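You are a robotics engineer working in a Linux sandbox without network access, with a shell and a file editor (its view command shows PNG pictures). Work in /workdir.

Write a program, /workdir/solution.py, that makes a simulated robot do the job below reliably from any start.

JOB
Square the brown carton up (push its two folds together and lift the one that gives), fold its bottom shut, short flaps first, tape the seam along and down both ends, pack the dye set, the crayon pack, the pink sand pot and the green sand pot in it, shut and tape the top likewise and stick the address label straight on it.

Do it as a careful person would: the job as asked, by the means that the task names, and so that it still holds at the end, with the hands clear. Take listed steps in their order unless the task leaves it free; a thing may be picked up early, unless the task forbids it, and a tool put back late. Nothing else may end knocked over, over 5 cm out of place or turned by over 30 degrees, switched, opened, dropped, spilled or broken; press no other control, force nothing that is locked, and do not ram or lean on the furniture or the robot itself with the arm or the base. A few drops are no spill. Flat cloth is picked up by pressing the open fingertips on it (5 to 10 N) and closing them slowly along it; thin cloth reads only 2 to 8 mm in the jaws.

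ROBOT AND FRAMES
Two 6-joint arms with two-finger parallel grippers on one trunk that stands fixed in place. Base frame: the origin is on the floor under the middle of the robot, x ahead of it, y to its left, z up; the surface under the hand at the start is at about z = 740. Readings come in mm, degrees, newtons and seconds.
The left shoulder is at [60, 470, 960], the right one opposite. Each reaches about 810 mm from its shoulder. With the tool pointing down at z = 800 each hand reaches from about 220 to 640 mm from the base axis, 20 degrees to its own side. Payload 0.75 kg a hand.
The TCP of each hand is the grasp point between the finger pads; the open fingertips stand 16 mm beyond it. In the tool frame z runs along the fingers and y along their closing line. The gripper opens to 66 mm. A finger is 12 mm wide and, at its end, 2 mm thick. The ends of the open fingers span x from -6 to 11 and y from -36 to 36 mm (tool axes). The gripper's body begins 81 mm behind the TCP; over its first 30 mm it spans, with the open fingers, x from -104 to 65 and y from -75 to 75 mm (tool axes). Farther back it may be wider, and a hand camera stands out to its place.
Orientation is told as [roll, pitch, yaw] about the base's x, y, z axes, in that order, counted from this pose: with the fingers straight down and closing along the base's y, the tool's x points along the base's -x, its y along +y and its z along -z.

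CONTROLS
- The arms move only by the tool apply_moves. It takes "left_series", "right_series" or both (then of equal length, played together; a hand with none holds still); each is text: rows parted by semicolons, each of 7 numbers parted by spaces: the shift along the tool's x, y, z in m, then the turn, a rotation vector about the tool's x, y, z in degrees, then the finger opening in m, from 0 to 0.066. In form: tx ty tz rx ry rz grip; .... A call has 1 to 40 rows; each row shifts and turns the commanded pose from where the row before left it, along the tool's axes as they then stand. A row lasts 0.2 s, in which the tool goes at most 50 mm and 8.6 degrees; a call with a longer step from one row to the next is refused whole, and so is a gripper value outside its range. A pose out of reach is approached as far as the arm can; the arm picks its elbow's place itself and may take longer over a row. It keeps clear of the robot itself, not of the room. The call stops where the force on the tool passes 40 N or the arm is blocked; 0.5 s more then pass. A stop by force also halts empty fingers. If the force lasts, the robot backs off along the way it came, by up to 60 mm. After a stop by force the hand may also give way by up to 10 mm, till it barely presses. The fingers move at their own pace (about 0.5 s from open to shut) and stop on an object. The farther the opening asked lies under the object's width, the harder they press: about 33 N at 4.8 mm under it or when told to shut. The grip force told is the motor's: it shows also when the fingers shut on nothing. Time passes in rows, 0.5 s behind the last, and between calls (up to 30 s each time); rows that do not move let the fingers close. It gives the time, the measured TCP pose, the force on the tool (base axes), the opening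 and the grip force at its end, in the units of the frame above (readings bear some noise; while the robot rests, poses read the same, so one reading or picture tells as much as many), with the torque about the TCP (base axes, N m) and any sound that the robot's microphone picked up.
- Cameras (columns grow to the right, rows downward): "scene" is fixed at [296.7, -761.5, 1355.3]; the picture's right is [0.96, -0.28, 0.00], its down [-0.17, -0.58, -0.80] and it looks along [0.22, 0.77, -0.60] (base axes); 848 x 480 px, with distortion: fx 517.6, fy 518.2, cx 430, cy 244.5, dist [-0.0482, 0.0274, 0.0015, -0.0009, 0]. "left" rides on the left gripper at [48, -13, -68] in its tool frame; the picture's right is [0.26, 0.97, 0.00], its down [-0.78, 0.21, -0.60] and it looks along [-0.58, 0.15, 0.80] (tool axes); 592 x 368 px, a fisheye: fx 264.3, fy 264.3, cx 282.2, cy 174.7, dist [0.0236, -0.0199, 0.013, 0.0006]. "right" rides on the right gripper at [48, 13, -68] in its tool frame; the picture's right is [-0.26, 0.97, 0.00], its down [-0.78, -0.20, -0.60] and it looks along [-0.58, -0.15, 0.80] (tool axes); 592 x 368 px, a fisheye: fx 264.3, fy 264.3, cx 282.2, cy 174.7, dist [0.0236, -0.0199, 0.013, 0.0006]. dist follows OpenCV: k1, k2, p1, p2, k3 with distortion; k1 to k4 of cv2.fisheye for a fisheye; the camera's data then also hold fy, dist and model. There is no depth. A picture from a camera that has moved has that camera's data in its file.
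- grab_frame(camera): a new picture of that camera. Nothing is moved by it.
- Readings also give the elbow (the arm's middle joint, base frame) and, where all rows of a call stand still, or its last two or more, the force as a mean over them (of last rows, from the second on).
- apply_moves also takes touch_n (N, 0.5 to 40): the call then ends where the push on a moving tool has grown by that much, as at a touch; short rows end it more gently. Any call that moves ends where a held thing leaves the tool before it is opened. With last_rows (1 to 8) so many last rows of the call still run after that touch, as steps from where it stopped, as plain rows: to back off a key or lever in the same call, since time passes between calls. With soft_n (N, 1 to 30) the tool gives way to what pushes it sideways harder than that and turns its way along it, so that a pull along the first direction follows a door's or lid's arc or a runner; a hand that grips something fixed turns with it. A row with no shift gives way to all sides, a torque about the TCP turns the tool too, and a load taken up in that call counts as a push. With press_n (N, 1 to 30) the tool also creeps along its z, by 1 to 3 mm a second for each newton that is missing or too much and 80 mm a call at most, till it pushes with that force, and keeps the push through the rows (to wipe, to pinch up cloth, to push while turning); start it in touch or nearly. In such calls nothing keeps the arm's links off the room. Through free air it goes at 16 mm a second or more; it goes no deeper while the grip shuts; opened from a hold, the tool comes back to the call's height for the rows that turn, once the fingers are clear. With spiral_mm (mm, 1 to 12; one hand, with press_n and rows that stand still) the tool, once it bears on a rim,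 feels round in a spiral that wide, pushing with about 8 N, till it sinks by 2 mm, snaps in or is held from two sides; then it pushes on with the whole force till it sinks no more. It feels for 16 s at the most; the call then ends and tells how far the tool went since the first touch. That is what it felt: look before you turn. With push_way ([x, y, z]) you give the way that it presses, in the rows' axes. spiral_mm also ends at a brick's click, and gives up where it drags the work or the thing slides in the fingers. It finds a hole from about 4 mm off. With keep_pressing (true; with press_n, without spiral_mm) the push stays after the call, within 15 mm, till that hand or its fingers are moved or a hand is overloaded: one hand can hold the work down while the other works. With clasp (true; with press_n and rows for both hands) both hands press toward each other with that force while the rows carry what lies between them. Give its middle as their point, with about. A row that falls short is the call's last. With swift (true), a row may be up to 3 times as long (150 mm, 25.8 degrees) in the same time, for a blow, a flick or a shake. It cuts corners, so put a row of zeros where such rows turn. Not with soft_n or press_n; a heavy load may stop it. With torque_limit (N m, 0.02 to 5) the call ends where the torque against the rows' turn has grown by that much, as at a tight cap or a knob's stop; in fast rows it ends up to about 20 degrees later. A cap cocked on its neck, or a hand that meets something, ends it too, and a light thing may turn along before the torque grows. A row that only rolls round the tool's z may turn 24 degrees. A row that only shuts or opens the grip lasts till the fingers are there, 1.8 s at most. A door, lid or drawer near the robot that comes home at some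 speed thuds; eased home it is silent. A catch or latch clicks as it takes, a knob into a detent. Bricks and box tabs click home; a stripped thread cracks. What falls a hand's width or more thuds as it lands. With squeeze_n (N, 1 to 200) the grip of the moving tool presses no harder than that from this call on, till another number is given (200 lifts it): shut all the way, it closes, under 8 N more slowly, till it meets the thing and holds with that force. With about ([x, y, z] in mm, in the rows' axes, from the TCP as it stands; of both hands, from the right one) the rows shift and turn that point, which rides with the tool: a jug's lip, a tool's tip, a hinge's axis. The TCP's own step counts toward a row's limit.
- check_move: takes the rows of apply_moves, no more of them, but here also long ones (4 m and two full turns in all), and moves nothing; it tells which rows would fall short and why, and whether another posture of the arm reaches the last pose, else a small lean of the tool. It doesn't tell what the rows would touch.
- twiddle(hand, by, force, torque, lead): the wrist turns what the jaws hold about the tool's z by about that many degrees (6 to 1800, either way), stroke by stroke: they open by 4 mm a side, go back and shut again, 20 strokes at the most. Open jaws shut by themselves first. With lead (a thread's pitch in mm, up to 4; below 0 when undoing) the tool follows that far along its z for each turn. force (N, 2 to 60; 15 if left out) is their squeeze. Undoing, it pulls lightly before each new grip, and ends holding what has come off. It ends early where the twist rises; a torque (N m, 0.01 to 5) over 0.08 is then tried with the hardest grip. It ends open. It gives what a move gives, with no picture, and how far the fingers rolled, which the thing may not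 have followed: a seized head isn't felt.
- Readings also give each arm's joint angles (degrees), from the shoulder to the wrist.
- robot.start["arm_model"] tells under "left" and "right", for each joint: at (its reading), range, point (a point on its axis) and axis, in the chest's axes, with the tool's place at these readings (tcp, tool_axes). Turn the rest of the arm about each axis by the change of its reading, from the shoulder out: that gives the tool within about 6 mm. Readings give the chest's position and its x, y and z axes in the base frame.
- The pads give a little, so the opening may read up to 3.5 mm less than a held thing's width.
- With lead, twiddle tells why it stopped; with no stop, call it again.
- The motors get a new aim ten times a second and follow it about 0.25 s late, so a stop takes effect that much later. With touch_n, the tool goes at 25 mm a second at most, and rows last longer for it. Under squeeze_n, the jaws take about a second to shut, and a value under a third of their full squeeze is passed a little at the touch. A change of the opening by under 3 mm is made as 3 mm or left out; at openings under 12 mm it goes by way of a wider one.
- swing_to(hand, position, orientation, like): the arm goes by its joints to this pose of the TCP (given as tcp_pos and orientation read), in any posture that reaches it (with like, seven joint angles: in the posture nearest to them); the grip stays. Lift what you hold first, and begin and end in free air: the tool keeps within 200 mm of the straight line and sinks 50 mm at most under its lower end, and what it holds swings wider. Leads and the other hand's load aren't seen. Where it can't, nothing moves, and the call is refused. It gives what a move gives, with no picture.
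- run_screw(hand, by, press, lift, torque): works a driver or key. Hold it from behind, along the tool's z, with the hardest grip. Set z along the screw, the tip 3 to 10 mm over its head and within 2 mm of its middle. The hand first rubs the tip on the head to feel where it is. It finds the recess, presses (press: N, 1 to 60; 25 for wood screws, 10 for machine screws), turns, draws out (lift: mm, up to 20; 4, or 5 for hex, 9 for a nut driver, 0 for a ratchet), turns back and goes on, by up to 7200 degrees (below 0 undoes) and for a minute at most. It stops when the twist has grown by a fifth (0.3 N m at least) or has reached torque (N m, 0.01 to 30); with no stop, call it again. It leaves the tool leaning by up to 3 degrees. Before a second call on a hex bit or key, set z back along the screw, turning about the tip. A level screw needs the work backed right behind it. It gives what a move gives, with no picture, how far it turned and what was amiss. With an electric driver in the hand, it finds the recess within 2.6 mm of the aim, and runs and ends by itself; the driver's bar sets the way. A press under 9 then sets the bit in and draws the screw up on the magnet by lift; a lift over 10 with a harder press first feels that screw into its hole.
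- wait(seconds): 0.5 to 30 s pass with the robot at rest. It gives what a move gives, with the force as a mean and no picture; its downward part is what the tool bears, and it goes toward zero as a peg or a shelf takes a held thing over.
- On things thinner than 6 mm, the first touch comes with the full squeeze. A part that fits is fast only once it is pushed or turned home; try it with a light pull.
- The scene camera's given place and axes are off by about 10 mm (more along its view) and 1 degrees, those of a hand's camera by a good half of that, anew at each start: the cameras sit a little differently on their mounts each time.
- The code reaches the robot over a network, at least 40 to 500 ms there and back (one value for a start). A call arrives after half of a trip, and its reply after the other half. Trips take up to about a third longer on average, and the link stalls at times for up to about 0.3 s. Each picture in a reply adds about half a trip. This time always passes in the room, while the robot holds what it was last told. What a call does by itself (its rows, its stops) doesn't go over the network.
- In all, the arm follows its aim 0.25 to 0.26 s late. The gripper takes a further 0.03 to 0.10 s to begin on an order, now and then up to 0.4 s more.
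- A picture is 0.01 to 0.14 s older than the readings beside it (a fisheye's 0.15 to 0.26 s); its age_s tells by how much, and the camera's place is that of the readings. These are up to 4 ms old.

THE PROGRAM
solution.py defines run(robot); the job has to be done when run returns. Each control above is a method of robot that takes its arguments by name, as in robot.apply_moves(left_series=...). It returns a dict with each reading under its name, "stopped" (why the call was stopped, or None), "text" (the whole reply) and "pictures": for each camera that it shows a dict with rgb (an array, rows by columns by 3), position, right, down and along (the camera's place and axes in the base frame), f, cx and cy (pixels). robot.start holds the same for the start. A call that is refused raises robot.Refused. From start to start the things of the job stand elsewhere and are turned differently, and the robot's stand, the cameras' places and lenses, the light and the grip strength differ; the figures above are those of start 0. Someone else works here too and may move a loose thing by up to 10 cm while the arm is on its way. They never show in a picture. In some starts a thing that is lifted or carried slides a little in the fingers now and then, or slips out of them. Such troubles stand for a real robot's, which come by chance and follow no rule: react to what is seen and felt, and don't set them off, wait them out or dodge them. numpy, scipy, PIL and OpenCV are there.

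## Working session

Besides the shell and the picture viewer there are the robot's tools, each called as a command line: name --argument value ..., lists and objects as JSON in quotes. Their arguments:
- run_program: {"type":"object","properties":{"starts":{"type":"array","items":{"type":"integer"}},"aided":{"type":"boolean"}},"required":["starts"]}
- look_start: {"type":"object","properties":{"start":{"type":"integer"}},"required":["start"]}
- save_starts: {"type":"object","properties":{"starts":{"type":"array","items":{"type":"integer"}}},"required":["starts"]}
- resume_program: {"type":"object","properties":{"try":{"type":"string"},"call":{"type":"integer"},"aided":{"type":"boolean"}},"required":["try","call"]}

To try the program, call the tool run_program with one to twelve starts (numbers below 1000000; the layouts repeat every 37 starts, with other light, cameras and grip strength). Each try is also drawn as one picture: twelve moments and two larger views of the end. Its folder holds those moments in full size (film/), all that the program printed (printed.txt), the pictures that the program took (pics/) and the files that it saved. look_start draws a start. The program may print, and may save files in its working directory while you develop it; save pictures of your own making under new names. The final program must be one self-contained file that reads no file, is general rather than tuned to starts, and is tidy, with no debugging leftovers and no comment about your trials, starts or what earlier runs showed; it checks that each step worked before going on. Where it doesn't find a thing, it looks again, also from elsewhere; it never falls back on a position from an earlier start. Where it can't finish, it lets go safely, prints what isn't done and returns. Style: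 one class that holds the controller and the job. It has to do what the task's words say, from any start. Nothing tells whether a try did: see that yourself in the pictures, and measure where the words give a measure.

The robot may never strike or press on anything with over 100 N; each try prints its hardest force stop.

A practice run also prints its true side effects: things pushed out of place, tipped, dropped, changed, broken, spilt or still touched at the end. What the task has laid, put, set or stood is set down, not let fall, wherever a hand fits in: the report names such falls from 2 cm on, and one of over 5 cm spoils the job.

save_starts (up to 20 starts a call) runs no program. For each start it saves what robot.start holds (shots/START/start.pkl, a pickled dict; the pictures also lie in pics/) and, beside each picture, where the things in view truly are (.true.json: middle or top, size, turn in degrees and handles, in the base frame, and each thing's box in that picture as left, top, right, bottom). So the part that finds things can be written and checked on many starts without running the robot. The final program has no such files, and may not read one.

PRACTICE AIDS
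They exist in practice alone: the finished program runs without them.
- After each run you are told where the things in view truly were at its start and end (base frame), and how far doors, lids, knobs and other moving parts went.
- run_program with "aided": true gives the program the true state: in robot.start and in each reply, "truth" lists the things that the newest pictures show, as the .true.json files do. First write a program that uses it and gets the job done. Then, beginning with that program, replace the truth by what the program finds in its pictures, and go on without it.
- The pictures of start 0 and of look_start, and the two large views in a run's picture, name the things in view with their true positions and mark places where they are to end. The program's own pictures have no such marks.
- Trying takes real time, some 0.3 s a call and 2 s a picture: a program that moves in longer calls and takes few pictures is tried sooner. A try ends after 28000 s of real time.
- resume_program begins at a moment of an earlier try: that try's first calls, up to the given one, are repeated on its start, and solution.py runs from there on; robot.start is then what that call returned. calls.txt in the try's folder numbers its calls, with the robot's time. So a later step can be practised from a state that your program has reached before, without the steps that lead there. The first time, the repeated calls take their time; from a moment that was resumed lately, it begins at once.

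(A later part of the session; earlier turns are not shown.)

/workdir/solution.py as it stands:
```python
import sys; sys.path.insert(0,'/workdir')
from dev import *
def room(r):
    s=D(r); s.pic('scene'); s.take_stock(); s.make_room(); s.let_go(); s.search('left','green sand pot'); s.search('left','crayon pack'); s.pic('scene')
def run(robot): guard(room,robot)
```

resume_program --try "102_start333" --call 80 --aided true

```text
start 333: the program ran to its end; ended at 473 s after 147 calls; force stops 0; side effects: none; picture: runs/105_start333/film.png
truly, at the start (base frame, mm): brown carton middle [464.0, -141.0, 742.0], turned -104.0 degrees; dye set middle [428.0, 112.0, 756.0], turned 67.0 degrees; brown carton inside top [423.0, -131.0, 818.0], turned -104.0 degrees; crayon pack middle [457.0, 285.0, 751.0], turned -161.0 degrees; sand pot middle [350.0, 237.0, 759.0], turned 131.0 degrees; sand pot middle [535.0, 89.0, 759.0], turned -62.0 degrees; address label middle [578.0, 244.0, 815.0], turned -103.0 degrees; brown carton left bottom flap middle [392.0, -87.0, 748.0], turned to 0.0 degrees (shut 90.0, open 0.0); brown carton front bottom flap middle [380.0, -121.0, 742.0], turned to 0.0 degrees (shut 90.0, open 0.0); brown carton left wall middle [472.0, -107.0, 748.0], turned to 2.0 degrees (shut 90.0, open 0.0); brown carton back bottom flap middle [344.0, -266.0, 751.0], turned to 0.0 degrees (shut 90.0, open 0.0); label feeder middle [603.0, 237.0, 777.0], turned -103.0 degrees; brown carton right bottom flap middle [340.0, -301.0, 744.0], turned to -0.0 degrees (shut 90.0, open 0.0); brown carton back wall middle [428.0, -287.0, 751.0], turned to 178.0 degrees (shut 90.0, open 0.0); brown carton left top flap middle [552.0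, -127.0, 748.0], turned to 0.0 degrees (shut 90.0, open 0.0); brown carton right wall middle [420.0, -321.0, 744.0], turned to 2.0 degrees (shut 90.0, open 0.0)
truly, at the end (base frame, mm): brown carton middle [464.0, -141.0, 742.0], turned -104.0 degrees; dye set middle [543.0, 385.0, 756.0], turned 170.0 degrees; brown carton inside top [423.0, -131.0, 818.0], turned -104.0 degrees; crayon pack middle [457.0, 285.0, 751.0], turned -161.0 degrees; sand pot middle [384.0, 385.0, 759.0], turned -72.0 degrees; sand pot middle [670.0, 382.0, 764.0], turned -81.0 degrees; address label middle [578.0, 244.0, 815.0], turned -103.0 degrees; brown carton back wall middle [428.0, -287.0, 751.0], turned to 178.0 degrees (shut 90.0, open 0.0); brown carton right wall middle [420.0, -321.0, 744.0], turned to 2.0 degrees (shut 90.0, open 0.0); brown carton back bottom flap middle [344.0, -266.0, 751.0], turned to 0.0 degrees (shut 90.0, open 0.0); brown carton right bottom flap middle [340.0, -301.0, 744.0], turned to -0.0 degrees (shut 90.0, open 0.0); brown carton back top flap middle [512.0, -307.0, 751.0], turned to 0.0 degrees (shut 90.0, open 0.0); brown carton right top flap middle [500.0, -340.0, 744.0], turned to -0.0 degrees (shut 90.0, open 0.0); red tape gun middle [494.0, -546.0, 769.0], turned 10.0 degrees; brown carton front bottom flap middle [380.0, -121.0, 742.0], turned to 0.0 degrees (shut 90.0, open 0.0); brown carton front top flap middle [548.0, -162.0, 742.0], turned to 0.0 degrees (shut 90.0, open 0.0)
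truly, parts that move: brown carton left bottom flap turns from 90 (shut) to 0 (open) degrees: 0 at the start, 0 to 0 on the way, 0 at the end; brown carton front bottom flap turns from 90 (shut) to 0 (open) degrees: 0 at the start, 0 to 0 on the way, 0 at the end; brown carton left wall turns from 90 (shut) to 0 (open) degrees: 2 at the start, 2 to 2 on the way, 2 at the end; brown carton back bottom flap turns from 90 (shut) to 0 (open) degrees: 0 at the start, 0 to 0 on the way, 0 at the end; brown carton right bottom flap turns from 90 (shut) to 0 (open) degrees: -0 at the start, -0 to -0 on the way, -0 at the end; brown carton back wall turns from 90 (shut) to 0 (open) degrees: 178 at the start, 178 to 178 on the way, 178 at the end; brown carton left top flap turns from 90 (shut) to 0 (open) degrees: 0 at the start, 0 to 0 on the way, 0 at the end; brown carton right wall turns from 90 (shut) to 0 (open) degrees: 2 at the start, 2 to 2 on the way, 2 at the end
```

```bash
cd /workdir; grep -E "SEEN (cray|green)|GRIP|TROUBLE|PARKED|set_down|FAIL" runs/104_start345/log.txt | cut -c1-120; echo; grep -E "SEEN (green)|GRIP|TROUBLE|PARKED|set_down|FAIL|carry:13(5|6)" runs/105_start333/log.txt | cut -c1-110
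```

```text
   SEEN green sand pot [375.  334.5 -10. ] err [-5.   1.5  0. ] 0.65
   SEEN crayon pack [596. -33.  -4.] err [-2.  1.  1.] -0.73
   SEEN crayon pack [603. -33.  -3.] err [5. 1. 2.] 0.83
   GRIP crayon pack [-9.8] 0.74
[41|288] set_down:462 r 366,117,751 e -0,1,3 g54 F12  
PARKED crayon pack [596. -33.] [375. 133.]
   SEEN crayon pack [ 366.  123. -119.] err [-6. -1.  0.] 0.62
   GRIP crayon pack [-1.5] 0.85
[54|316] set_down:462 l 616,234,748 e 1,1,-0 g51 F3  
PARKED crayon pack [375. 133.] [615. 233.]
   SEEN green sand pot [375.5 334.  -10. ] err [-4.5  1.   0. ] 0.60
   SEEN crayon pack [614.5 237.  -22. ] err [-2.5  3.   1. ] 0.22

   SEEN green sand pot [544.5  69.  -20. ] err [-1.5  7.   0. ] 0.64
   SEEN green sand pot [539.5  72.  -10. ] err [-6.5 10.   0. ] 0.79
[34|262] carry:1361 l 539,73,758 e -1,1,-1 g66 F2  
[35|264] carry:1364 l 539,73,756 e -1,1,-3 g46 F7  
[36|266] carry:1365 l 540,73,819 e 0,1,-0 g46 F6  
   GRIP green sand pot [16.5] 0.71
TROUBLE 37 the green sand pot sits badly in the fingers ['check_grip:138', 'check_grip:1344']
[42|275] set_down:462 l 537,72,757 e -2,0,-2 g46 F3  
   SEEN green sand pot [551.  74. -20.] err [0. 4. 0.] 0.77
PARKED green sand pot [544.5  69. ] [551.  74.]
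   SEEN green sand pot [544.5  80.  -10. ] err [-6.5 10.   0. ] 0.82
[60|311] carry:1361 l 544,80,758 e -1,0,-1 g66 F2  
[61|313] carry:1364 l 544,80,757 e -0,0,-2 g46 F5  
[62|315] carry:1365 l 546,81,812 e 1,1,-7 g0 F1 stopped in row 5 (left hand): the held thing left the tool; th
TROUBLE 62 stopped in row 5 (left hand): the held thing left the tool; the commanded pose is now the measured 
   SEEN green sand pot [542.5  82.  -20. ] err [-0.5  3.   0. ] 0.74
PARKED green sand pot [551.  74.] [542.5  82. ]
   SEEN green sand pot [537.  89. -20.] err [-6. 10.  0.] 0.82
[83|354] carry:1361 l 536,90,757 e -1,1,-2 g66 F3  
[84|356] carry:1364 l 536,90,757 e -1,1,-2 g46 F6  
[85|359] carry:1365 l 537,90,819 e 0,1,-0 g46 F6  
   GRIP green sand pot [13.5] 0.81
TROUBLE 86 the green sand pot sits badly in the fingers ['check_grip:138', 'check_grip:1344']
[91|367] set_down:462 l 536,90,757 e -1,1,-2 g46 F2  
   SEEN green sand pot [541.5  84.  -20. ] err [-1.5  4.   0. ] 0.75
PARKED green sand pot [542.5  82. ] [541.5  84. ]
   SEEN green sand pot [537.  90. -20.] err [-6. 10.  0.] 0.80
[109|402] carry:1361 l 536,91,758 e -1,1,-1 g66 F2  
[110|405] carry:1364 l 537,91,758 e -0,1,-1 g46 F4  
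[111|407] carry:1365 l 538,91,818 e 1,1,-1 g46 F5  
   GRIP green sand pot [12.8] 0.79
[116|418] set_down:462 l 659,389,758 e -1,1,-1 g46 F3  
PARKED green sand pot [541.5  84. ] [660. 388.]
   SEEN green sand pot [670. 391. -20.] err [0. 9. 0.] 0.75
```

```bash
cd /workdir && cp job.py solution.py && rm -rf src_106 && cp -r src src_106
python3 -c "import solution" && grep -nE "open\(|pickle|workdir|truth" solution.py | grep -v "find_open\|def "
```

```text
(no output)
```

run_program --starts '[370,372,373,374,376,377,378,380,381,382,383,384]'

```text
start 370: the program ran to its end; ended at 1240 s after 575 calls; force stops 0; side effects: none; picture: runs/106_start370/film.png
truly, at the start (base frame, mm): brown carton middle [464.0, -141.0, 742.0], turned -104.0 degrees; dye set middle [428.0, 112.0, 756.0], turned 67.0 degrees; brown carton inside top [423.0, -131.0, 818.0], turned -104.0 degrees; crayon pack middle [457.0, 285.0, 751.0], turned -161.0 degrees; sand pot middle [350.0, 237.0, 759.0], turned 131.0 degrees; sand pot middle [535.0, 89.0, 759.0], turned -62.0 degrees; address label middle [578.0, 244.0, 815.0], turned -103.0 degrees; brown carton left bottom flap middle [392.0, -87.0, 748.0], turned to 0.0 degrees (shut 90.0, open 0.0); brown carton front bottom flap middle [380.0, -121.0, 742.0], turned to 0.0 degrees (shut 90.0, open 0.0); brown carton back bottom flap middle [344.0, -266.0, 751.0], turned to 0.0 degrees (shut 90.0, open 0.0); brown carton left wall middle [472.0, -107.0, 748.0], turned to 2.0 degrees (shut 90.0, open 0.0); label feeder middle [603.0, 237.0, 777.0], turned -103.0 degrees; brown carton right bottom flap middle [340.0, -301.0, 744.0], turned to -0.0 degrees (shut 90.0, open 0.0); brown carton back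 wall middle [428.0, -287.0, 751.0], turned to 178.0 degrees (shut 90.0, open 0.0); brown carton left top flap middle [552.0, -127.0, 748.0], turned to 0.0 degrees (shut 90.0, open 0.0); brown carton right wall middle [420.0, -321.0, 744.0], turned to 2.0 degrees (shut 90.0, open 0.0)
truly, at the end (base frame, mm): brown carton middle [454.0, 8.0, 790.0], turned -78.0 degrees; address label middle [351.0, -22.0, 840.0], turned -169.0 degrees; brown carton right wall middle [402.0, -120.0, 790.0], turned to 87.4 degrees (shut 90.0, open 0.0); brown carton right top flap middle [392.0, -83.0, 832.0], turned to 93.8 degrees (shut 90.0, open 0.0); brown carton left top flap middle [366.0, 62.0, 834.0], turned to 90.8 degrees (shut 90.0, open 0.0); brown carton left wall middle [356.0, 99.0, 790.0], turned to 87.4 degrees (shut 90.0, open 0.0); label feeder middle [603.0, 237.0, 777.0], turned -103.0 degrees; red tape gun middle [493.0, -547.0, 769.0], turned 11.0 degrees; brown carton back top flap middle [342.0, -21.0, 838.0], turned to 90.4 degrees (shut 90.0, open 0.0); brown carton right bottom flap middle [392.0, -83.0, 745.0], turned to 89.7 degrees (shut 90.0, open 0.0); brown carton front top flap middle [416.0, 1.0, 838.0], turned to 90.3 degrees (shut 90.0, open 0.0); brown carton back wall middle [305.0, -29.0, 790.0], turned to 92.6 degrees (shut 90.0, open 0.0)
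truly, parts that move: brown carton left bottom flap turns from 90 (shut) to 0 (open) degrees: 0 at the start, 0 to 150.2 on the way, 89.7 at the end; brown carton front bottom flap turns from 90 (shut) to 0 (open) degrees: 0 at the start, -1.5 to 90.4 on the way, 90 at the end; brown carton back bottom flap turns from 90 (shut) to 0 (open) degrees: 0 at the start, -12.1 to 90.5 on the way, 90 at the end; brown carton left wall turns from 90 (shut) to 0 (open) degrees: 2 at the start, 2 to 103.7 on the way, 87.4 at the end; brown carton right bottom flap turns from 90 (shut) to 0 (open) degrees: -0 at the start, -8.1 to 155.1 on the way, 89.7 at the end; brown carton back wall turns from 90 (shut) to 0 (open) degrees: 178 at the start, 76.3 to 178 on the way, 92.6 at the end; brown carton left top flap turns from 90 (shut) to 0 (open) degrees: 0 at the start, -6.4 to 147.5 on the way, 90.8 at the end; brown carton right wall turns from 90 (shut) to 0 (open) degrees: 2 at the start, 2 to 103.7 on the way, 87.4 at the end
That didn't work: stopped in row 15 (right hand): the held thing left the tool; the commanded pose is now the measured one
The carton is packed, taped and labelled.

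start 372: the program ran to its end; ended at 1383 s after 612 calls; force stops 0; side effects: none; picture: runs/106_start372/film.png
truly, at the start (base frame, mm): brown carton middle [455.0, -197.0, 742.0], turned -110.0 degrees; dye set middle [570.0, -16.0, 756.0], turned 3.0 degrees; brown carton inside top [415.0, -183.0, 818.0], turned -110.0 degrees; crayon pack middle [441.0, 72.0, 751.0], turned 169.0 degrees; sand pot middle [358.0, 229.0, 759.0], turned -61.0 degrees; sand pot middle [319.0, 110.0, 759.0], turned -34.0 degrees; address label middle [555.0, 90.0, 815.0], turned -90.0 degrees; label feeder middle [581.0, 90.0, 777.0], turned -90.0 degrees; brown carton left bottom flap middle [389.0, -136.0, 748.0], turned to 0.0 degrees (shut 90.0, open 0.0); brown carton front bottom flap middle [374.0, -168.0, 742.0], turned to 0.0 degrees (shut 90.0, open 0.0); brown carton left wall middle [467.0, -164.0, 748.0], turned to 2.0 degrees (shut 90.0, open 0.0); brown carton back bottom flap middle [324.0, -309.0, 751.0], turned to 0.0 degrees (shut 90.0, open 0.0); brown carton right bottom flap middle [315.0, -344.0, 744.0], turned to -0.0 degrees (shut 90.0, open 0.0); brown carton back wall middle [405.0, -338.0, 751.0], turned to 178.0 degrees (shut 90.0, open 0.0); brown carton left top flap middle [545.0, -191.0, 748.0], turned to 0.0 degrees (shut 90.0, open 0.0); brown carton right wall middle [393.0, -371.0, 744.0], turned to 2.0 degrees (shut 90.0, open 0.0)
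truly, at the end (base frame, mm): brown carton middle [427.0, -2.0, 790.0], turned -81.0 degrees; address label middle [319.0, -20.0, 840.0], turned -169.0 degrees; brown carton right top flap middle [362.0, -90.0, 832.0], turned to 93.6 degrees (shut 90.0, open 0.0); brown carton right wall middle [369.0, -128.0, 790.0], turned to 87.5 degrees (shut 90.0, open 0.0); brown carton left wall middle [334.0, 93.0, 790.0], turned to 87.5 degrees (shut 90.0, open 0.0); brown carton left top flap middle [342.0, 56.0, 834.0], turned to 90.3 degrees (shut 90.0, open 0.0); brown carton back top flap middle [314.0, -26.0, 838.0], turned to 90.3 degrees (shut 90.0, open 0.0); red tape gun middle [445.0, -595.0, 769.0], turned 9.0 degrees; brown carton front top flap middle [390.0, -8.0, 838.0], turned to 90.3 degrees (shut 90.0, open 0.0); label feeder middle [581.0, 90.0, 777.0], turned -90.0 degrees; brown carton back wall middle [277.0, -32.0, 790.0], turned to 92.5 degrees (shut 90.0, open 0.0)
truly, parts that move: brown carton left bottom flap turns from 90 (shut) to 0 (open) degrees: 0 at the start, 0 to 155.1 on the way, 89.7 at the end; brown carton front bottom flap turns from 90 (shut) to 0 (open) degrees: 0 at the start, -1.4 to 90.4 on the way, 90 at the end; brown carton left wall turns from 90 (shut) to 0 (open) degrees: 2 at the start, 2 to 104.2 on the way, 87.5 at the end; brown carton back bottom flap turns from 90 (shut) to 0 (open) degrees: 0 at the start, -12.1 to 90.4 on the way, 90 at the end; brown carton right bottom flap turns from 90 (shut) to 0 (open) degrees: -0 at the start, -0 to 154.8 on the way, 89.7 at the end; brown carton back wall turns from 90 (shut) to 0 (open) degrees: 178 at the start, 75.8 to 178 on the way, 92.5 at the end; brown carton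 left top flap turns from 90 (shut) to 0 (open) degrees: 0 at the start, -0.9 to 147.4 on the way, 90.3 at the end; brown carton right wall turns from 90 (shut) to 0 (open) degrees: 2 at the start, 2 to 104.2 on the way, 87.5 at the end
The carton is packed, taped and labelled.

start 373: the program ran to its end; ended at 1251 s after 600 calls; force stops 0; side effects: none; picture: runs/106_start373/film.png
truly, at the start (base frame, mm): brown carton middle [444.0, -247.0, 742.0], turned -67.0 degrees; dye set middle [317.0, -10.0, 756.0], turned -91.0 degrees; brown carton inside top [406.0, -263.0, 818.0], turned -67.0 degrees; crayon pack middle [439.0, -27.0, 751.0], turned 150.0 degrees; sand pot middle [367.0, 145.0, 759.0], turned -46.0 degrees; sand pot middle [286.0, 94.0, 759.0], turned -68.0 degrees; address label middle [600.0, 49.0, 815.0], turned -67.0 degrees; brown carton back bottom flap middle [422.0, -418.0, 751.0], turned to 0.0 degrees (shut 90.0, open 0.0); brown carton back wall middle [502.0, -385.0, 751.0], turned to 178.0 degrees (shut 90.0, open 0.0); brown carton right bottom flap middle [439.0, -449.0, 744.0], turned to -0.0 degrees (shut 90.0, open 0.0); brown carton right wall middle [515.0, -418.0, 744.0], turned to 2.0 degrees (shut 90.0, open 0.0); brown carton front bottom flap middle [365.0, -280.0, 742.0], turned to 0.0 degrees (shut 90.0, open 0.0); brown carton left bottom flap middle [355.0, -246.0, 748.0], turned to 0.0 degrees (shut 90.0, open 0.0); brown carton back top flap middle [582.0, -352.0, 751.0], turned to 0.0 degrees (shut 90.0, open 0.0); brown carton left wall middle [431.0, -214.0, 748.0], turned to 2.0 degrees (shut 90.0, open 0.0); label feeder middle [624.0, 59.0, 777.0], turned -67.0 degrees
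truly, at the end (base frame, mm): brown carton middle [453.0, 5.0, 790.0], turned -80.0 degrees; address label middle [343.0, -15.0, 840.0], turned 10.0 degrees; brown carton right top flap middle [389.0, -84.0, 833.0], turned to 92.0 degrees (shut 90.0, open 0.0); brown carton right wall middle [397.0, -122.0, 790.0], turned to 87.4 degrees (shut 90.0, open 0.0); brown carton left wall middle [359.0, 99.0, 790.0], turned to 87.4 degrees (shut 90.0, open 0.0); brown carton left top flap middle [367.0, 61.0, 834.0], turned to 90.4 degrees (shut 90.0, open 0.0); brown carton back top flap middle [341.0, -21.0, 838.0], turned to 90.3 degrees (shut 90.0, open 0.0); brown carton right bottom flap middle [389.0, -84.0, 745.0], turned to 89.7 degrees (shut 90.0, open 0.0); brown carton front top flap middle [416.0, -2.0, 838.0], turned to 90.3 degrees (shut 90.0, open 0.0); brown carton back wall middle [303.0, -28.0, 790.0], turned to 92.6 degrees (shut 90.0, open 0.0); red tape gun middle [445.0, -647.0, 769.0], turned 8.0 degrees; label feeder middle [623.0, 59.0, 777.0], turned -67.0 degrees; leaflet middle [804.0, -365.0, 873.0], turned -85.0 degrees
truly, parts that move: brown carton back bottom flap turns from 90 (shut) to 0 (open) degrees: 0 at the start, -15.2 to 90.4 on the way, 90 at the end; brown carton back wall turns from 90 (shut) to 0 (open) degrees: 178 at the start, 76.2 to 178 on the way, 92.6 at the end; brown carton right bottom flap turns from 90 (shut) to 0 (open) degrees: -0 at the start, -0 to 155 on the way, 89.7 at the end; brown carton right wall turns from 90 (shut) to 0 (open) degrees: 2 at the start, 2 to 103.8 on the way, 87.4 at the end; brown carton front bottom flap turns from 90 (shut) to 0 (open) degrees: 0 at the start, -1.5 to 90.4 on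 the way, 90 at the end; brown carton left bottom flap turns from 90 (shut) to 0 (open) degrees: 0 at the start, 0 to 151.8 on the way, 89.7 at the end; brown carton back top flap turns from 90 (shut) to 0 (open) degrees: 0 at the start, -1.3 to 90.4 on the way, 90.3 at the end; brown carton left wall turns from 90 (shut) to 0 (open) degrees: 2 at the start, 2 to 103.8 on the way, 87.4 at the end
That didn't work: the crayon pack isn't in the fingers
The carton is packed, taped and labelled.

start 374: the program ran to its end; ended at 2175 s after 992 calls; force stops 0; side effects: none; picture: runs/106_start374/film.png
truly, at the start (base frame, mm): brown carton middle [419.0, -223.0, 742.0], turned 13.0 degrees; dye set middle [533.0, 214.0, 756.0], turned -175.0 degrees; brown carton inside top [428.0, -264.0, 818.0], turned 13.0 degrees; crayon pack middle [338.0, 11.0, 751.0], turned -124.0 degrees; sand pot middle [448.0, 107.0, 759.0], turned 71.0 degrees; sand pot middle [368.0, 147.0, 759.0], turned 85.0 degrees; address label middle [544.0, 37.0, 815.0], turned -79.0 degrees; brown carton left wall middle [385.0, -231.0, 748.0], turned to 2.0 degrees (shut 90.0, open 0.0); brown carton left bottom flap middle [403.0, -311.0, 748.0], turned to 0.0 degrees (shut 90.0, open 0.0); brown carton left top flap middle [367.0, -150.0, 748.0], turned to 0.0 degrees (shut 90.0, open 0.0); brown carton front bottom flap middle [438.0, -307.0, 742.0], turned to 0.0 degrees (shut 90.0, open 0.0); brown carton front top flap middle [400.0, -139.0, 742.0], turned to 0.0 degrees (shut 90.0, open 0.0); label feeder middle [569.0, 42.0, 777.0], turned -79.0 degrees; brown carton back wall middle [565.0, -190.0, 751.0], turned to 178.0 degrees (shut 90.0, open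 0.0); brown carton back bottom flap middle [584.0, -274.0, 751.0], turned to 0.0 degrees (shut 90.0, open 0.0); brown carton back top flap middle [546.0, -106.0, 751.0], turned to 0.0 degrees (shut 90.0, open 0.0)
truly, at the end (base frame, mm): brown carton middle [438.0, -32.0, 790.0], turned -82.0 degrees; address label middle [328.0, -59.0, 840.0], turned -170.0 degrees; brown carton right top flap middle [372.0, -120.0, 832.0], turned to 93.8 degrees (shut 90.0, open 0.0); brown carton right wall middle [379.0, -157.0, 790.0], turned to 87.4 degrees (shut 90.0, open 0.0); brown carton back top flap middle [325.0, -55.0, 838.0], turned to 90.4 degrees (shut 90.0, open 0.0); brown carton front top flap middle [401.0, -38.0, 838.0], turned to 90.3 degrees (shut 90.0, open 0.0); brown carton left wall middle [347.0, 64.0, 790.0], turned to 87.4 degrees (shut 90.0, open 0.0); brown carton left top flap middle [354.0, 27.0, 834.0], turned to 90.3 degrees (shut 90.0, open 0.0); red tape gun middle [444.0, -595.0, 769.0], turned 10.0 degrees; brown carton back wall middle [287.0, -61.0, 790.0], turned to 92.6 degrees (shut 90.0, open 0.0); label feeder middle [569.0, 42.0, 777.0], turned -79.0 degrees
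truly, parts that move: brown carton left wall turns from 90 (shut) to 0 (open) degrees: 2 at the start, 2 to 102.8 on the way, 87.4 at the end; brown carton left bottom flap turns from 90 (shut) to 0 (open) degrees: 0 at the start, 0 to 150.2 on the way, 89.7 at the end; brown carton left top flap turns from 90 (shut) to 0 (open) degrees: 0 at the start, -1.8 to 147.5 on the way, 90.3 at the end; brown carton front bottom flap turns from 90 (shut) to 0 (open) degrees: 0 at the start, -1.5 to 90.3 on the way, 90 at the end; brown carton front top flap turns from 90 (shut) to 0 (open) degrees: 0 at the start, 0 to 90.4 on the way, 90.3 at the end; brown carton back wall turns from 90 (shut) to 0 (open) degrees: 178 at the start, 77.2 to 178 on the way, 92.6 at the end; brown carton back bottom flap turns from 90 (shut) to 0 (open) degrees: 0 at the start, -9.3 to 90.4 on the way, 90 at the end; brown carton back top flap turns from 90 (shut) to 0 (open) degrees: 0 at the start, -1.6 to 90.4 on the way, 90.4 at the end
That didn't work: the carton doesn't open
That didn't work: the carton isn't where and as it should be
That didn't work: the carton doesn't open
That didn't work: the carton isn't where and as it should be
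That didn't work: the carton doesn't open
That didn't work: the carton isn't where and as it should be
That didn't work: right hand out of reach, approached as far as the arm can
That didn't work: the carton isn't where and as it should be
The carton is packed, taped and labelled.

start 376: the program ran to its end; ended at 1331 s after 612 calls; force stops 0; side effects: none; picture: runs/106_start376/film.png
truly, at the start (base frame, mm): brown carton middle [478.0, -139.0, 742.0], turned -80.0 degrees; dye set middle [471.0, 307.0, 756.0], turned 132.0 degrees; brown carton inside top [437.0, -146.0, 818.0], turned -80.0 degrees; crayon pack middle [353.0, 101.0, 751.0], turned 8.0 degrees; sand pot middle [354.0, 189.0, 759.0], turned -13.0 degrees; sand pot middle [494.0, 72.0, 759.0], turned -82.0 degrees; address label middle [642.0, 158.0, 815.0], turned -104.0 degrees; brown carton left bottom flap middle [391.0, -118.0, 748.0], turned to 0.0 degrees (shut 90.0, open 0.0); brown carton front bottom flap middle [393.0, -154.0, 742.0], turned to 0.0 degrees (shut 90.0, open 0.0); brown carton left wall middle [472.0, -104.0, 748.0], turned to 2.0 degrees (shut 90.0, open 0.0); brown carton back bottom flap middle [419.0, -301.0, 751.0], turned to 0.0 degrees (shut 90.0, open 0.0); brown carton back wall middle [504.0, -286.0, 751.0], turned to 178.0 degrees (shut 90.0, open 0.0); brown carton left top flap middle [553.0, -90.0, 748.0], turned to 0.0 degrees (shut 90.0, open 0.0); brown carton front top flap middle [563.0, -124.0, 742.0], turned to 0.0 degrees (shut 90.0, open 0.0); brown carton back top flap middle [589.0, -271.0, 751.0], turned to 0.0 degrees (shut 90.0, open 0.0)
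truly, at the end (base frame, mm): brown carton middle [450.0, 12.0, 790.0], turned -77.0 degrees; address label middle [345.0, -18.0, 840.0], turned -166.0 degrees; brown carton right top flap middle [391.0, -80.0, 832.0], turned to 93.7 degrees (shut 90.0, open 0.0); brown carton right wall middle [401.0, -117.0, 790.0], turned to 87.4 degrees (shut 90.0, open 0.0); brown carton left top flap middle [361.0, 64.0, 834.0], turned to 90.5 degrees (shut 90.0, open 0.0); brown carton left wall middle [350.0, 101.0, 790.0], turned to 87.4 degrees (shut 90.0, open 0.0); red tape gun middle [496.0, -545.0, 769.0], turned 12.0 degrees; brown carton back top flap middle [339.0, -20.0, 838.0], turned to 90.4 degrees (shut 90.0, open 0.0); brown carton right bottom flap middle [391.0, -80.0, 745.0], turned to 89.7 degrees (shut 90.0, open 0.0); brown carton front top flap middle [413.0, 4.0, 838.0], turned to 90.3 degrees (shut 90.0, open 0.0); brown carton back wall middle [302.0, -29.0, 790.0], turned to 92.6 degrees (shut 90.0, open 0.0); label feeder middle [667.0, 152.0, 777.0], turned -104.0 degrees
truly, parts that move: brown carton left bottom flap turns from 90 (shut) to 0 (open) degrees: 0 at the start, 0 to 155.4 on the way, 89.7 at the end; brown carton front bottom flap turns from 90 (shut) to 0 (open) degrees: 0 at the start, -1.3 to 90.4 on the way, 90 at the end; brown carton left wall turns from 90 (shut) to 0 (open) degrees: 2 at the start, 2 to 103.3 on the way, 87.4 at the end; brown carton back bottom flap turns from 90 (shut) to 0 (open) degrees: 0 at the start, -7.9 to 90.4 on the way, 90 at the end; brown carton back wall turns from 90 (shut) to 0 (open) degrees: 178 at the start, 76.7 to 178 on the way, 92.6 at the end; brown carton left top flap turns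 from 90 (shut) to 0 (open) degrees: 0 at the start, -1.2 to 147.5 on the way, 90.5 at the end; brown carton front top flap turns from 90 (shut) to 0 (open) degrees: 0 at the start, 0 to 90.4 on the way, 90.3 at the end; brown carton back top flap turns from 90 (shut) to 0 (open) degrees: 0 at the start, -1.5 to 90.4 on the way, 90.4 at the end
That didn't work: stopped in row 6 (right hand): the held thing left the tool; the commanded pose is now the measured one
That didn't work: the tape gun has slid in the fingers
The carton is packed, taped and labelled.

start 377: the program ran to its end; ended at 1169 s after 554 calls; force stops 0; side effects: none; picture: runs/106_start377/film.png
truly, at the start (base frame, mm): brown carton middle [365.0, 30.0, 742.0], turned -54.0 degrees; dye set middle [311.0, 353.0, 756.0], turned -177.0 degrees; brown carton inside top [331.0, 5.0, 818.0], turned -54.0 degrees; crayon pack middle [444.0, 246.0, 751.0], turned -174.0 degrees; sand pot middle [318.0, 256.0, 759.0], turned 157.0 degrees; sand pot middle [479.0, 351.0, 759.0], turned -52.0 degrees; address label middle [563.0, 171.0, 815.0], turned -92.0 degrees; brown carton left bottom flap middle [277.0, 10.0, 748.0], turned to 0.0 degrees (shut 90.0, open 0.0); brown carton front bottom flap middle [295.0, -20.0, 742.0], turned to 0.0 degrees (shut 90.0, open 0.0); brown carton left wall middle [345.0, 58.0, 748.0], turned to 2.0 degrees (shut 90.0, open 0.0); brown carton back bottom flap middle [382.0, -142.0, 751.0], turned to 0.0 degrees (shut 90.0, open 0.0); brown carton left top flap middle [412.0, 106.0, 748.0], turned to 0.0 degrees (shut 90.0, open 0.0); brown carton back wall middle [452.0, -92.0, 751.0], turned to 178.0 degrees (shut 90.0, open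 0.0); brown carton front top flap middle [435.0, 80.0, 742.0], turned to 0.0 degrees (shut 90.0, open 0.0); brown carton right bottom flap middle [406.0, -169.0, 744.0], turned to -0.0 degrees (shut 90.0, open 0.0); brown carton right wall middle [473.0, -121.0, 744.0], turned to 2.0 degrees (shut 90.0, open 0.0)
truly, at the end (base frame, mm): brown carton middle [453.0, 14.0, 790.0], turned -78.0 degrees; address label middle [348.0, -18.0, 840.0], turned -169.0 degrees; red tape gun middle [441.0, -443.0, 769.0], turned 12.0 degrees; brown carton right top flap middle [393.0, -78.0, 832.0], turned to 93.5 degrees (shut 90.0, open 0.0); brown carton right wall middle [403.0, -115.0, 790.0], turned to 87.4 degrees (shut 90.0, open 0.0); brown carton left top flap middle [365.0, 67.0, 834.0], turned to 90.5 degrees (shut 90.0, open 0.0); brown carton left wall middle [355.0, 104.0, 790.0], turned to 87.4 degrees (shut 90.0, open 0.0); label feeder middle [589.0, 170.0, 777.0], turned -92.0 degrees; brown carton back top flap middle [342.0, -17.0, 838.0], turned to 90.4 degrees (shut 90.0, open 0.0); brown carton right bottom flap middle [393.0, -78.0, 745.0], turned to 89.7 degrees (shut 90.0, open 0.0); brown carton front top flap middle [416.0, 6.0, 838.0], turned to 90.3 degrees (shut 90.0, open 0.0); brown carton back wall middle [305.0, -25.0, 790.0], turned to 92.6 degrees (shut 90.0, open 0.0)
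truly, parts that move: brown carton left bottom flap turns from 90 (shut) to 0 (open) degrees: 0 at the start, 0 to 154.1 on the way, 89.7 at the end; brown carton front bottom flap turns from 90 (shut) to 0 (open) degrees: 0 at the start, -1.5 to 90.5 on the way, 90 at the end; brown carton left wall turns from 90 (shut) to 0 (open) degrees: 2 at the start, 2 to 103 on the way, 87.4 at the end; brown carton back bottom flap turns from 90 (shut) to 0 (open) degrees: 0 at the start, -11.2 to 90.5 on the way, 90 at the end; brown carton left top flap turns from 90 (shut) to 0 (open) degrees: 0 at the start, -2 to 147.4 on the way, 90.5 at the end; brown carton back wall turns from 90 (shut) to 0 (open) degrees: 178 at the start, 77 to 178 on the way, 92.6 at the end; brown carton front top flap turns from 90 (shut) to 0 (open) degrees: 0 at the start, 0 to 90.4 on the way, 90.3 at the end; brown carton right bottom flap turns from 90 (shut) to 0 (open) degrees: -0 at the start, -0.1 to 155.2 on the way, 89.7 at the end
That didn't work: stopped in row 5 (right hand): the held thing left the tool; the commanded pose is now the measured one
The carton is packed, taped and labelled.

start 378: the program ran to its end; ended at 1374 s after 625 calls; force stops 0; side effects: none; picture: runs/106_start378/film.png
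truly, at the start (base frame, mm): brown carton middle [410.0, -125.0, 742.0], turned -90.0 degrees; dye set middle [307.0, 108.0, 756.0], turned -90.0 degrees; brown carton inside top [368.0, -125.0, 818.0], turned -90.0 degrees; crayon pack middle [401.0, 52.0, 751.0], turned 14.0 degrees; sand pot middle [334.0, 235.0, 759.0], turned 51.0 degrees; sand pot middle [442.0, 179.0, 759.0], turned -70.0 degrees; address label middle [555.0, 140.0, 815.0], turned -90.0 degrees; label feeder middle [581.0, 140.0, 777.0], turned -90.0 degrees; brown carton left bottom flap middle [328.0, -90.0, 748.0], turned to 0.0 degrees (shut 90.0, open 0.0); brown carton front bottom flap middle [324.0, -125.0, 742.0], turned to 0.0 degrees (shut 90.0, open 0.0); brown carton left wall middle [410.0, -90.0, 748.0], turned to 2.0 degrees (shut 90.0, open 0.0); brown carton back bottom flap middle [324.0, -275.0, 751.0], turned to 0.0 degrees (shut 90.0, open 0.0); brown carton left top flap middle [492.0, -90.0, 748.0], turned to 0.0 degrees (shut 90.0, open 0.0); brown carton back wall middle [410.0, -275.0, 751.0], turned to 178.0 degrees (shut 90.0, open 0.0); brown carton front top flap middle [496.0, -125.0, 742.0], turned to 0.0 degrees (shut 90.0, open 0.0); brown carton right bottom flap middle [328.0, -310.0, 744.0], turned to -0.0 degrees (shut 90.0, open 0.0)
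truly, at the end (base frame, mm): brown carton middle [451.0, 13.0, 790.0], turned -82.0 degrees; address label middle [337.0, -8.0, 840.0], turned -173.0 degrees; brown carton right wall middle [390.0, -111.0, 790.0], turned to 87.4 degrees (shut 90.0, open 0.0); brown carton right top flap middle [384.0, -74.0, 832.0], turned to 93.7 degrees (shut 90.0, open 0.0); brown carton left top flap middle [367.0, 73.0, 834.0], turned to 90.5 degrees (shut 90.0, open 0.0); brown carton left wall middle [360.0, 111.0, 790.0], turned to 87.4 degrees (shut 90.0, open 0.0); red tape gun middle [445.0, -545.0, 769.0], turned 10.0 degrees; label feeder middle [581.0, 140.0, 777.0], turned -90.0 degrees; brown carton back top flap middle [338.0, -9.0, 838.0], turned to 90.4 degrees (shut 90.0, open 0.0); brown carton front top flap middle [413.0, 8.0, 838.0], turned to 90.3 degrees (shut 90.0, open 0.0); brown carton right bottom flap middle [384.0, -73.0, 745.0], turned to 89.7 degrees (shut 90.0, open 0.0); brown carton back wall middle [300.0, -14.0, 790.0], turned to 92.6 degrees (shut 90.0, open 0.0)
truly, parts that move: brown carton left bottom flap turns from 90 (shut) to 0 (open) degrees: 0 at the start, -0.1 to 155.2 on the way, 89.7 at the end; brown carton front bottom flap turns from 90 (shut) to 0 (open) degrees: 0 at the start, -1.5 to 90.4 on the way, 90 at the end; brown carton left wall turns from 90 (shut) to 0 (open) degrees: 2 at the start, 2 to 103.7 on the way, 87.4 at the end; brown carton back bottom flap turns from 90 (shut) to 0 (open) degrees: 0 at the start, -14.3 to 90.4 on the way, 90 at the end; brown carton left top flap turns from 90 (shut) to 0 (open) degrees: 0 at the start, -2.1 to 147.5 on the way, 90.5 at the end; brown carton back wall turns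 from 90 (shut) to 0 (open) degrees: 178 at the start, 76.3 to 178 on the way, 92.6 at the end; brown carton front top flap turns from 90 (shut) to 0 (open) degrees: 0 at the start, -0.1 to 90.4 on the way, 90.3 at the end; brown carton right bottom flap turns from 90 (shut) to 0 (open) degrees: -0 at the start, -0 to 155.3 on the way, 89.7 at the end
That didn't work: stopped in row 6 (left hand): the held thing left the tool; the commanded pose is now the measured one
That didn't work: the green sand pot isn't in the fingers
The carton is packed, taped and labelled.

start 380: the program ran to its end; ended at 1240 s after 569 calls; force stops 0; side effects: none; picture: runs/106_start380/film.png
truly, at the start (base frame, mm): brown carton middle [347.0, -218.0, 742.0], turned -89.0 degrees; dye set middle [237.0, 104.0, 756.0], turned 91.0 degrees; brown carton inside top [304.0, -218.0, 818.0], turned -89.0 degrees; crayon pack middle [348.0, 289.0, 751.0], turned 154.0 degrees; sand pot middle [359.0, 71.0, 759.0], turned -28.0 degrees; sand pot middle [421.0, 174.0, 759.0], turned 160.0 degrees; address label middle [535.0, 58.0, 815.0], turned -63.0 degrees; brown carton left wall middle [346.0, -183.0, 748.0], turned to 2.0 degrees (shut 90.0, open 0.0); brown carton left top flap middle [428.0, -182.0, 748.0], turned to 0.0 degrees (shut 90.0, open 0.0); brown carton front top flap middle [433.0, -217.0, 742.0], turned to 0.0 degrees (shut 90.0, open 0.0); brown carton left bottom flap middle [264.0, -184.0, 748.0], turned to 0.0 degrees (shut 90.0, open 0.0); brown carton front bottom flap middle [260.0, -219.0, 742.0], turned to 0.0 degrees (shut 90.0, open 0.0); brown carton back wall middle [349.0, -368.0, 751.0], turned to 178.0 degrees (shut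 90.0, open 0.0); brown carton back top flap middle [435.0, -367.0, 751.0], turned to 0.0 degrees (shut 90.0, open 0.0); brown carton back bottom flap middle [262.0, -369.0, 751.0], turned to 0.0 degrees (shut 90.0, open 0.0); label feeder middle [558.0, 70.0, 777.0], turned -63.0 degrees
truly, at the end (base frame, mm): brown carton middle [427.0, -33.0, 790.0], turned -81.0 degrees; address label middle [319.0, -55.0, 840.0], turned -169.0 degrees; brown carton right top flap middle [362.0, -122.0, 832.0], turned to 93.4 degrees (shut 90.0, open 0.0); brown carton right wall middle [370.0, -159.0, 790.0], turned to 87.4 degrees (shut 90.0, open 0.0); brown carton back top flap middle [314.0, -58.0, 838.0], turned to 90.3 degrees (shut 90.0, open 0.0); brown carton front top flap middle [389.0, -39.0, 838.0], turned to 90.3 degrees (shut 90.0, open 0.0); brown carton left wall middle [333.0, 61.0, 790.0], turned to 87.4 degrees (shut 90.0, open 0.0); brown carton left top flap middle [341.0, 24.0, 834.0], turned to 90.2 degrees (shut 90.0, open 0.0); red tape gun middle [397.0, -597.0, 769.0], turned 10.0 degrees; brown carton back wall middle [276.0, -65.0, 790.0], turned to 92.6 degrees (shut 90.0, open 0.0); label feeder middle [558.0, 70.0, 777.0], turned -63.0 degrees; leaflet middle [770.0, -326.0, 873.0], turned -78.0 degrees
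truly, parts that move: brown carton left wall turns from 90 (shut) to 0 (open) degrees: 2 at the start, 2 to 102.9 on the way, 87.4 at the end; brown carton left top flap turns from 90 (shut) to 0 (open) degrees: 0 at the start, -1.7 to 147.5 on the way, 90.2 at the end; brown carton front top flap turns from 90 (shut) to 0 (open) degrees: 0 at the start, 0 to 90.4 on the way, 90.3 at the end; brown carton left bottom flap turns from 90 (shut) to 0 (open) degrees: 0 at the start, 0 to 152.4 on the way, 89.7 at the end; brown carton front bottom flap turns from 90 (shut) to 0 (open) degrees: 0 at the start, -1.5 to 90.4 on the way, 90 at the end; brown carton back wall turns from 90 (shut) to 0 (open) degrees: 178 at the start, 77.1 to 178 on the way, 92.6 at the end; brown carton back top flap turns from 90 (shut) to 0 (open) degrees: 0 at the start, -3.3 to 90.4 on the way, 90.3 at the end; brown carton back bottom flap turns from 90 (shut) to 0 (open) degrees: 0 at the start, -9.4 to 90.4 on the way, 90 at the end
The carton is packed, taped and labelled.

start 381: the program ran to its end; ended at 1289 s after 580 calls; force stops 0; side effects: none; picture: runs/106_start381/film.png
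truly, at the start (base frame, mm): brown carton middle [334.0, -193.0, 742.0], turned -57.0 degrees; dye set middle [315.0, 146.0, 756.0], turned 168.0 degrees; brown carton inside top [299.0, -216.0, 818.0], turned -57.0 degrees; crayon pack middle [511.0, 9.0, 751.0], turned -126.0 degrees; sand pot middle [311.0, 269.0, 759.0], turned 51.0 degrees; sand pot middle [278.0, 30.0, 759.0], turned 115.0 degrees; address label middle [442.0, 181.0, 815.0], turned -83.0 degrees; brown carton back wall middle [416.0, -318.0, 751.0], turned to 178.0 degrees (shut 90.0, open 0.0); brown carton back top flap middle [488.0, -271.0, 751.0], turned to 0.0 degrees (shut 90.0, open 0.0); brown carton right wall middle [435.0, -347.0, 744.0], turned to 2.0 degrees (shut 90.0, open 0.0); brown carton back bottom flap middle [344.0, -365.0, 751.0], turned to 0.0 degrees (shut 90.0, open 0.0); brown carton right top flap middle [504.0, -302.0, 744.0], turned to -0.0 degrees (shut 90.0, open 0.0); brown carton right bottom flap middle [366.0, -392.0, 744.0], turned to -0.0 degrees (shut 90.0, open 0.0); brown carton left wall middle [314.0, -163.0, 748.0], turned to 2.0 degrees (shut 90.0, open 0.0); brown carton front top flap middle [406.0, -145.0, 742.0], turned to 0.0 degrees (shut 90.0, open 0.0); brown carton front bottom flap middle [262.0, -240.0, 742.0], turned to 0.0 degrees (shut 90.0, open 0.0)
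truly, at the end (base frame, mm): brown carton middle [418.0, -30.0, 790.0], turned -78.0 degrees; address label middle [311.0, -59.0, 840.0], turned -170.0 degrees; brown carton right top flap middle [357.0, -122.0, 832.0], turned to 93.9 degrees (shut 90.0, open 0.0); brown carton right wall middle [366.0, -159.0, 790.0], turned to 87.4 degrees (shut 90.0, open 0.0); label feeder middle [467.0, 184.0, 777.0], turned -83.0 degrees; brown carton back top flap middle [307.0, -60.0, 838.0], turned to 90.4 degrees (shut 90.0, open 0.0); brown carton front top flap middle [381.0, -38.0, 838.0], turned to 90.3 degrees (shut 90.0, open 0.0); brown carton left wall middle [321.0, 60.0, 790.0], turned to 87.4 degrees (shut 90.0, open 0.0); brown carton left top flap middle [330.0, 23.0, 834.0], turned to 90.5 degrees (shut 90.0, open 0.0); red tape gun middle [397.0, -602.0, 769.0], turned 9.0 degrees; brown carton back wall middle [269.0, -68.0, 790.0], turned to 92.6 degrees (shut 90.0, open 0.0); leaflet middle [781.0, -187.0, 873.0], turned -84.0 degrees
truly, parts that move: brown carton back wall turns from 90 (shut) to 0 (open) degrees: 178 at the start, 77 to 178 on the way, 92.6 at the end; brown carton back top flap turns from 90 (shut) to 0 (open) degrees: 0 at the start, -2.1 to 90.4 on the way, 90.4 at the end; brown carton right wall turns from 90 (shut) to 0 (open) degrees: 2 at the start, 2 to 103 on the way, 87.4 at the end; brown carton back bottom flap turns from 90 (shut) to 0 (open) degrees: 0 at the start, -15.1 to 90.4 on the way, 90 at the end; brown carton right top flap turns from 90 (shut) to 0 (open) degrees: -0 at the start, -1.3 to 155.6 on the way, 93.9 at the end; brown carton right bottom flap turns from 90 (shut) to 0 (open) degrees: -0 at the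 start, -0.1 to 154.9 on the way, 89.7 at the end; brown carton left wall turns from 90 (shut) to 0 (open) degrees: 2 at the start, 2 to 103 on the way, 87.4 at the end; brown carton front top flap turns from 90 (shut) to 0 (open) degrees: 0 at the start, 0 to 90.4 on the way, 90.3 at the end
The carton is packed, taped and labelled.

start 382: the program ran to its end; ended at 1513 s after 623 calls; force stops 0; side effects: none; picture: runs/106_start382/film.png
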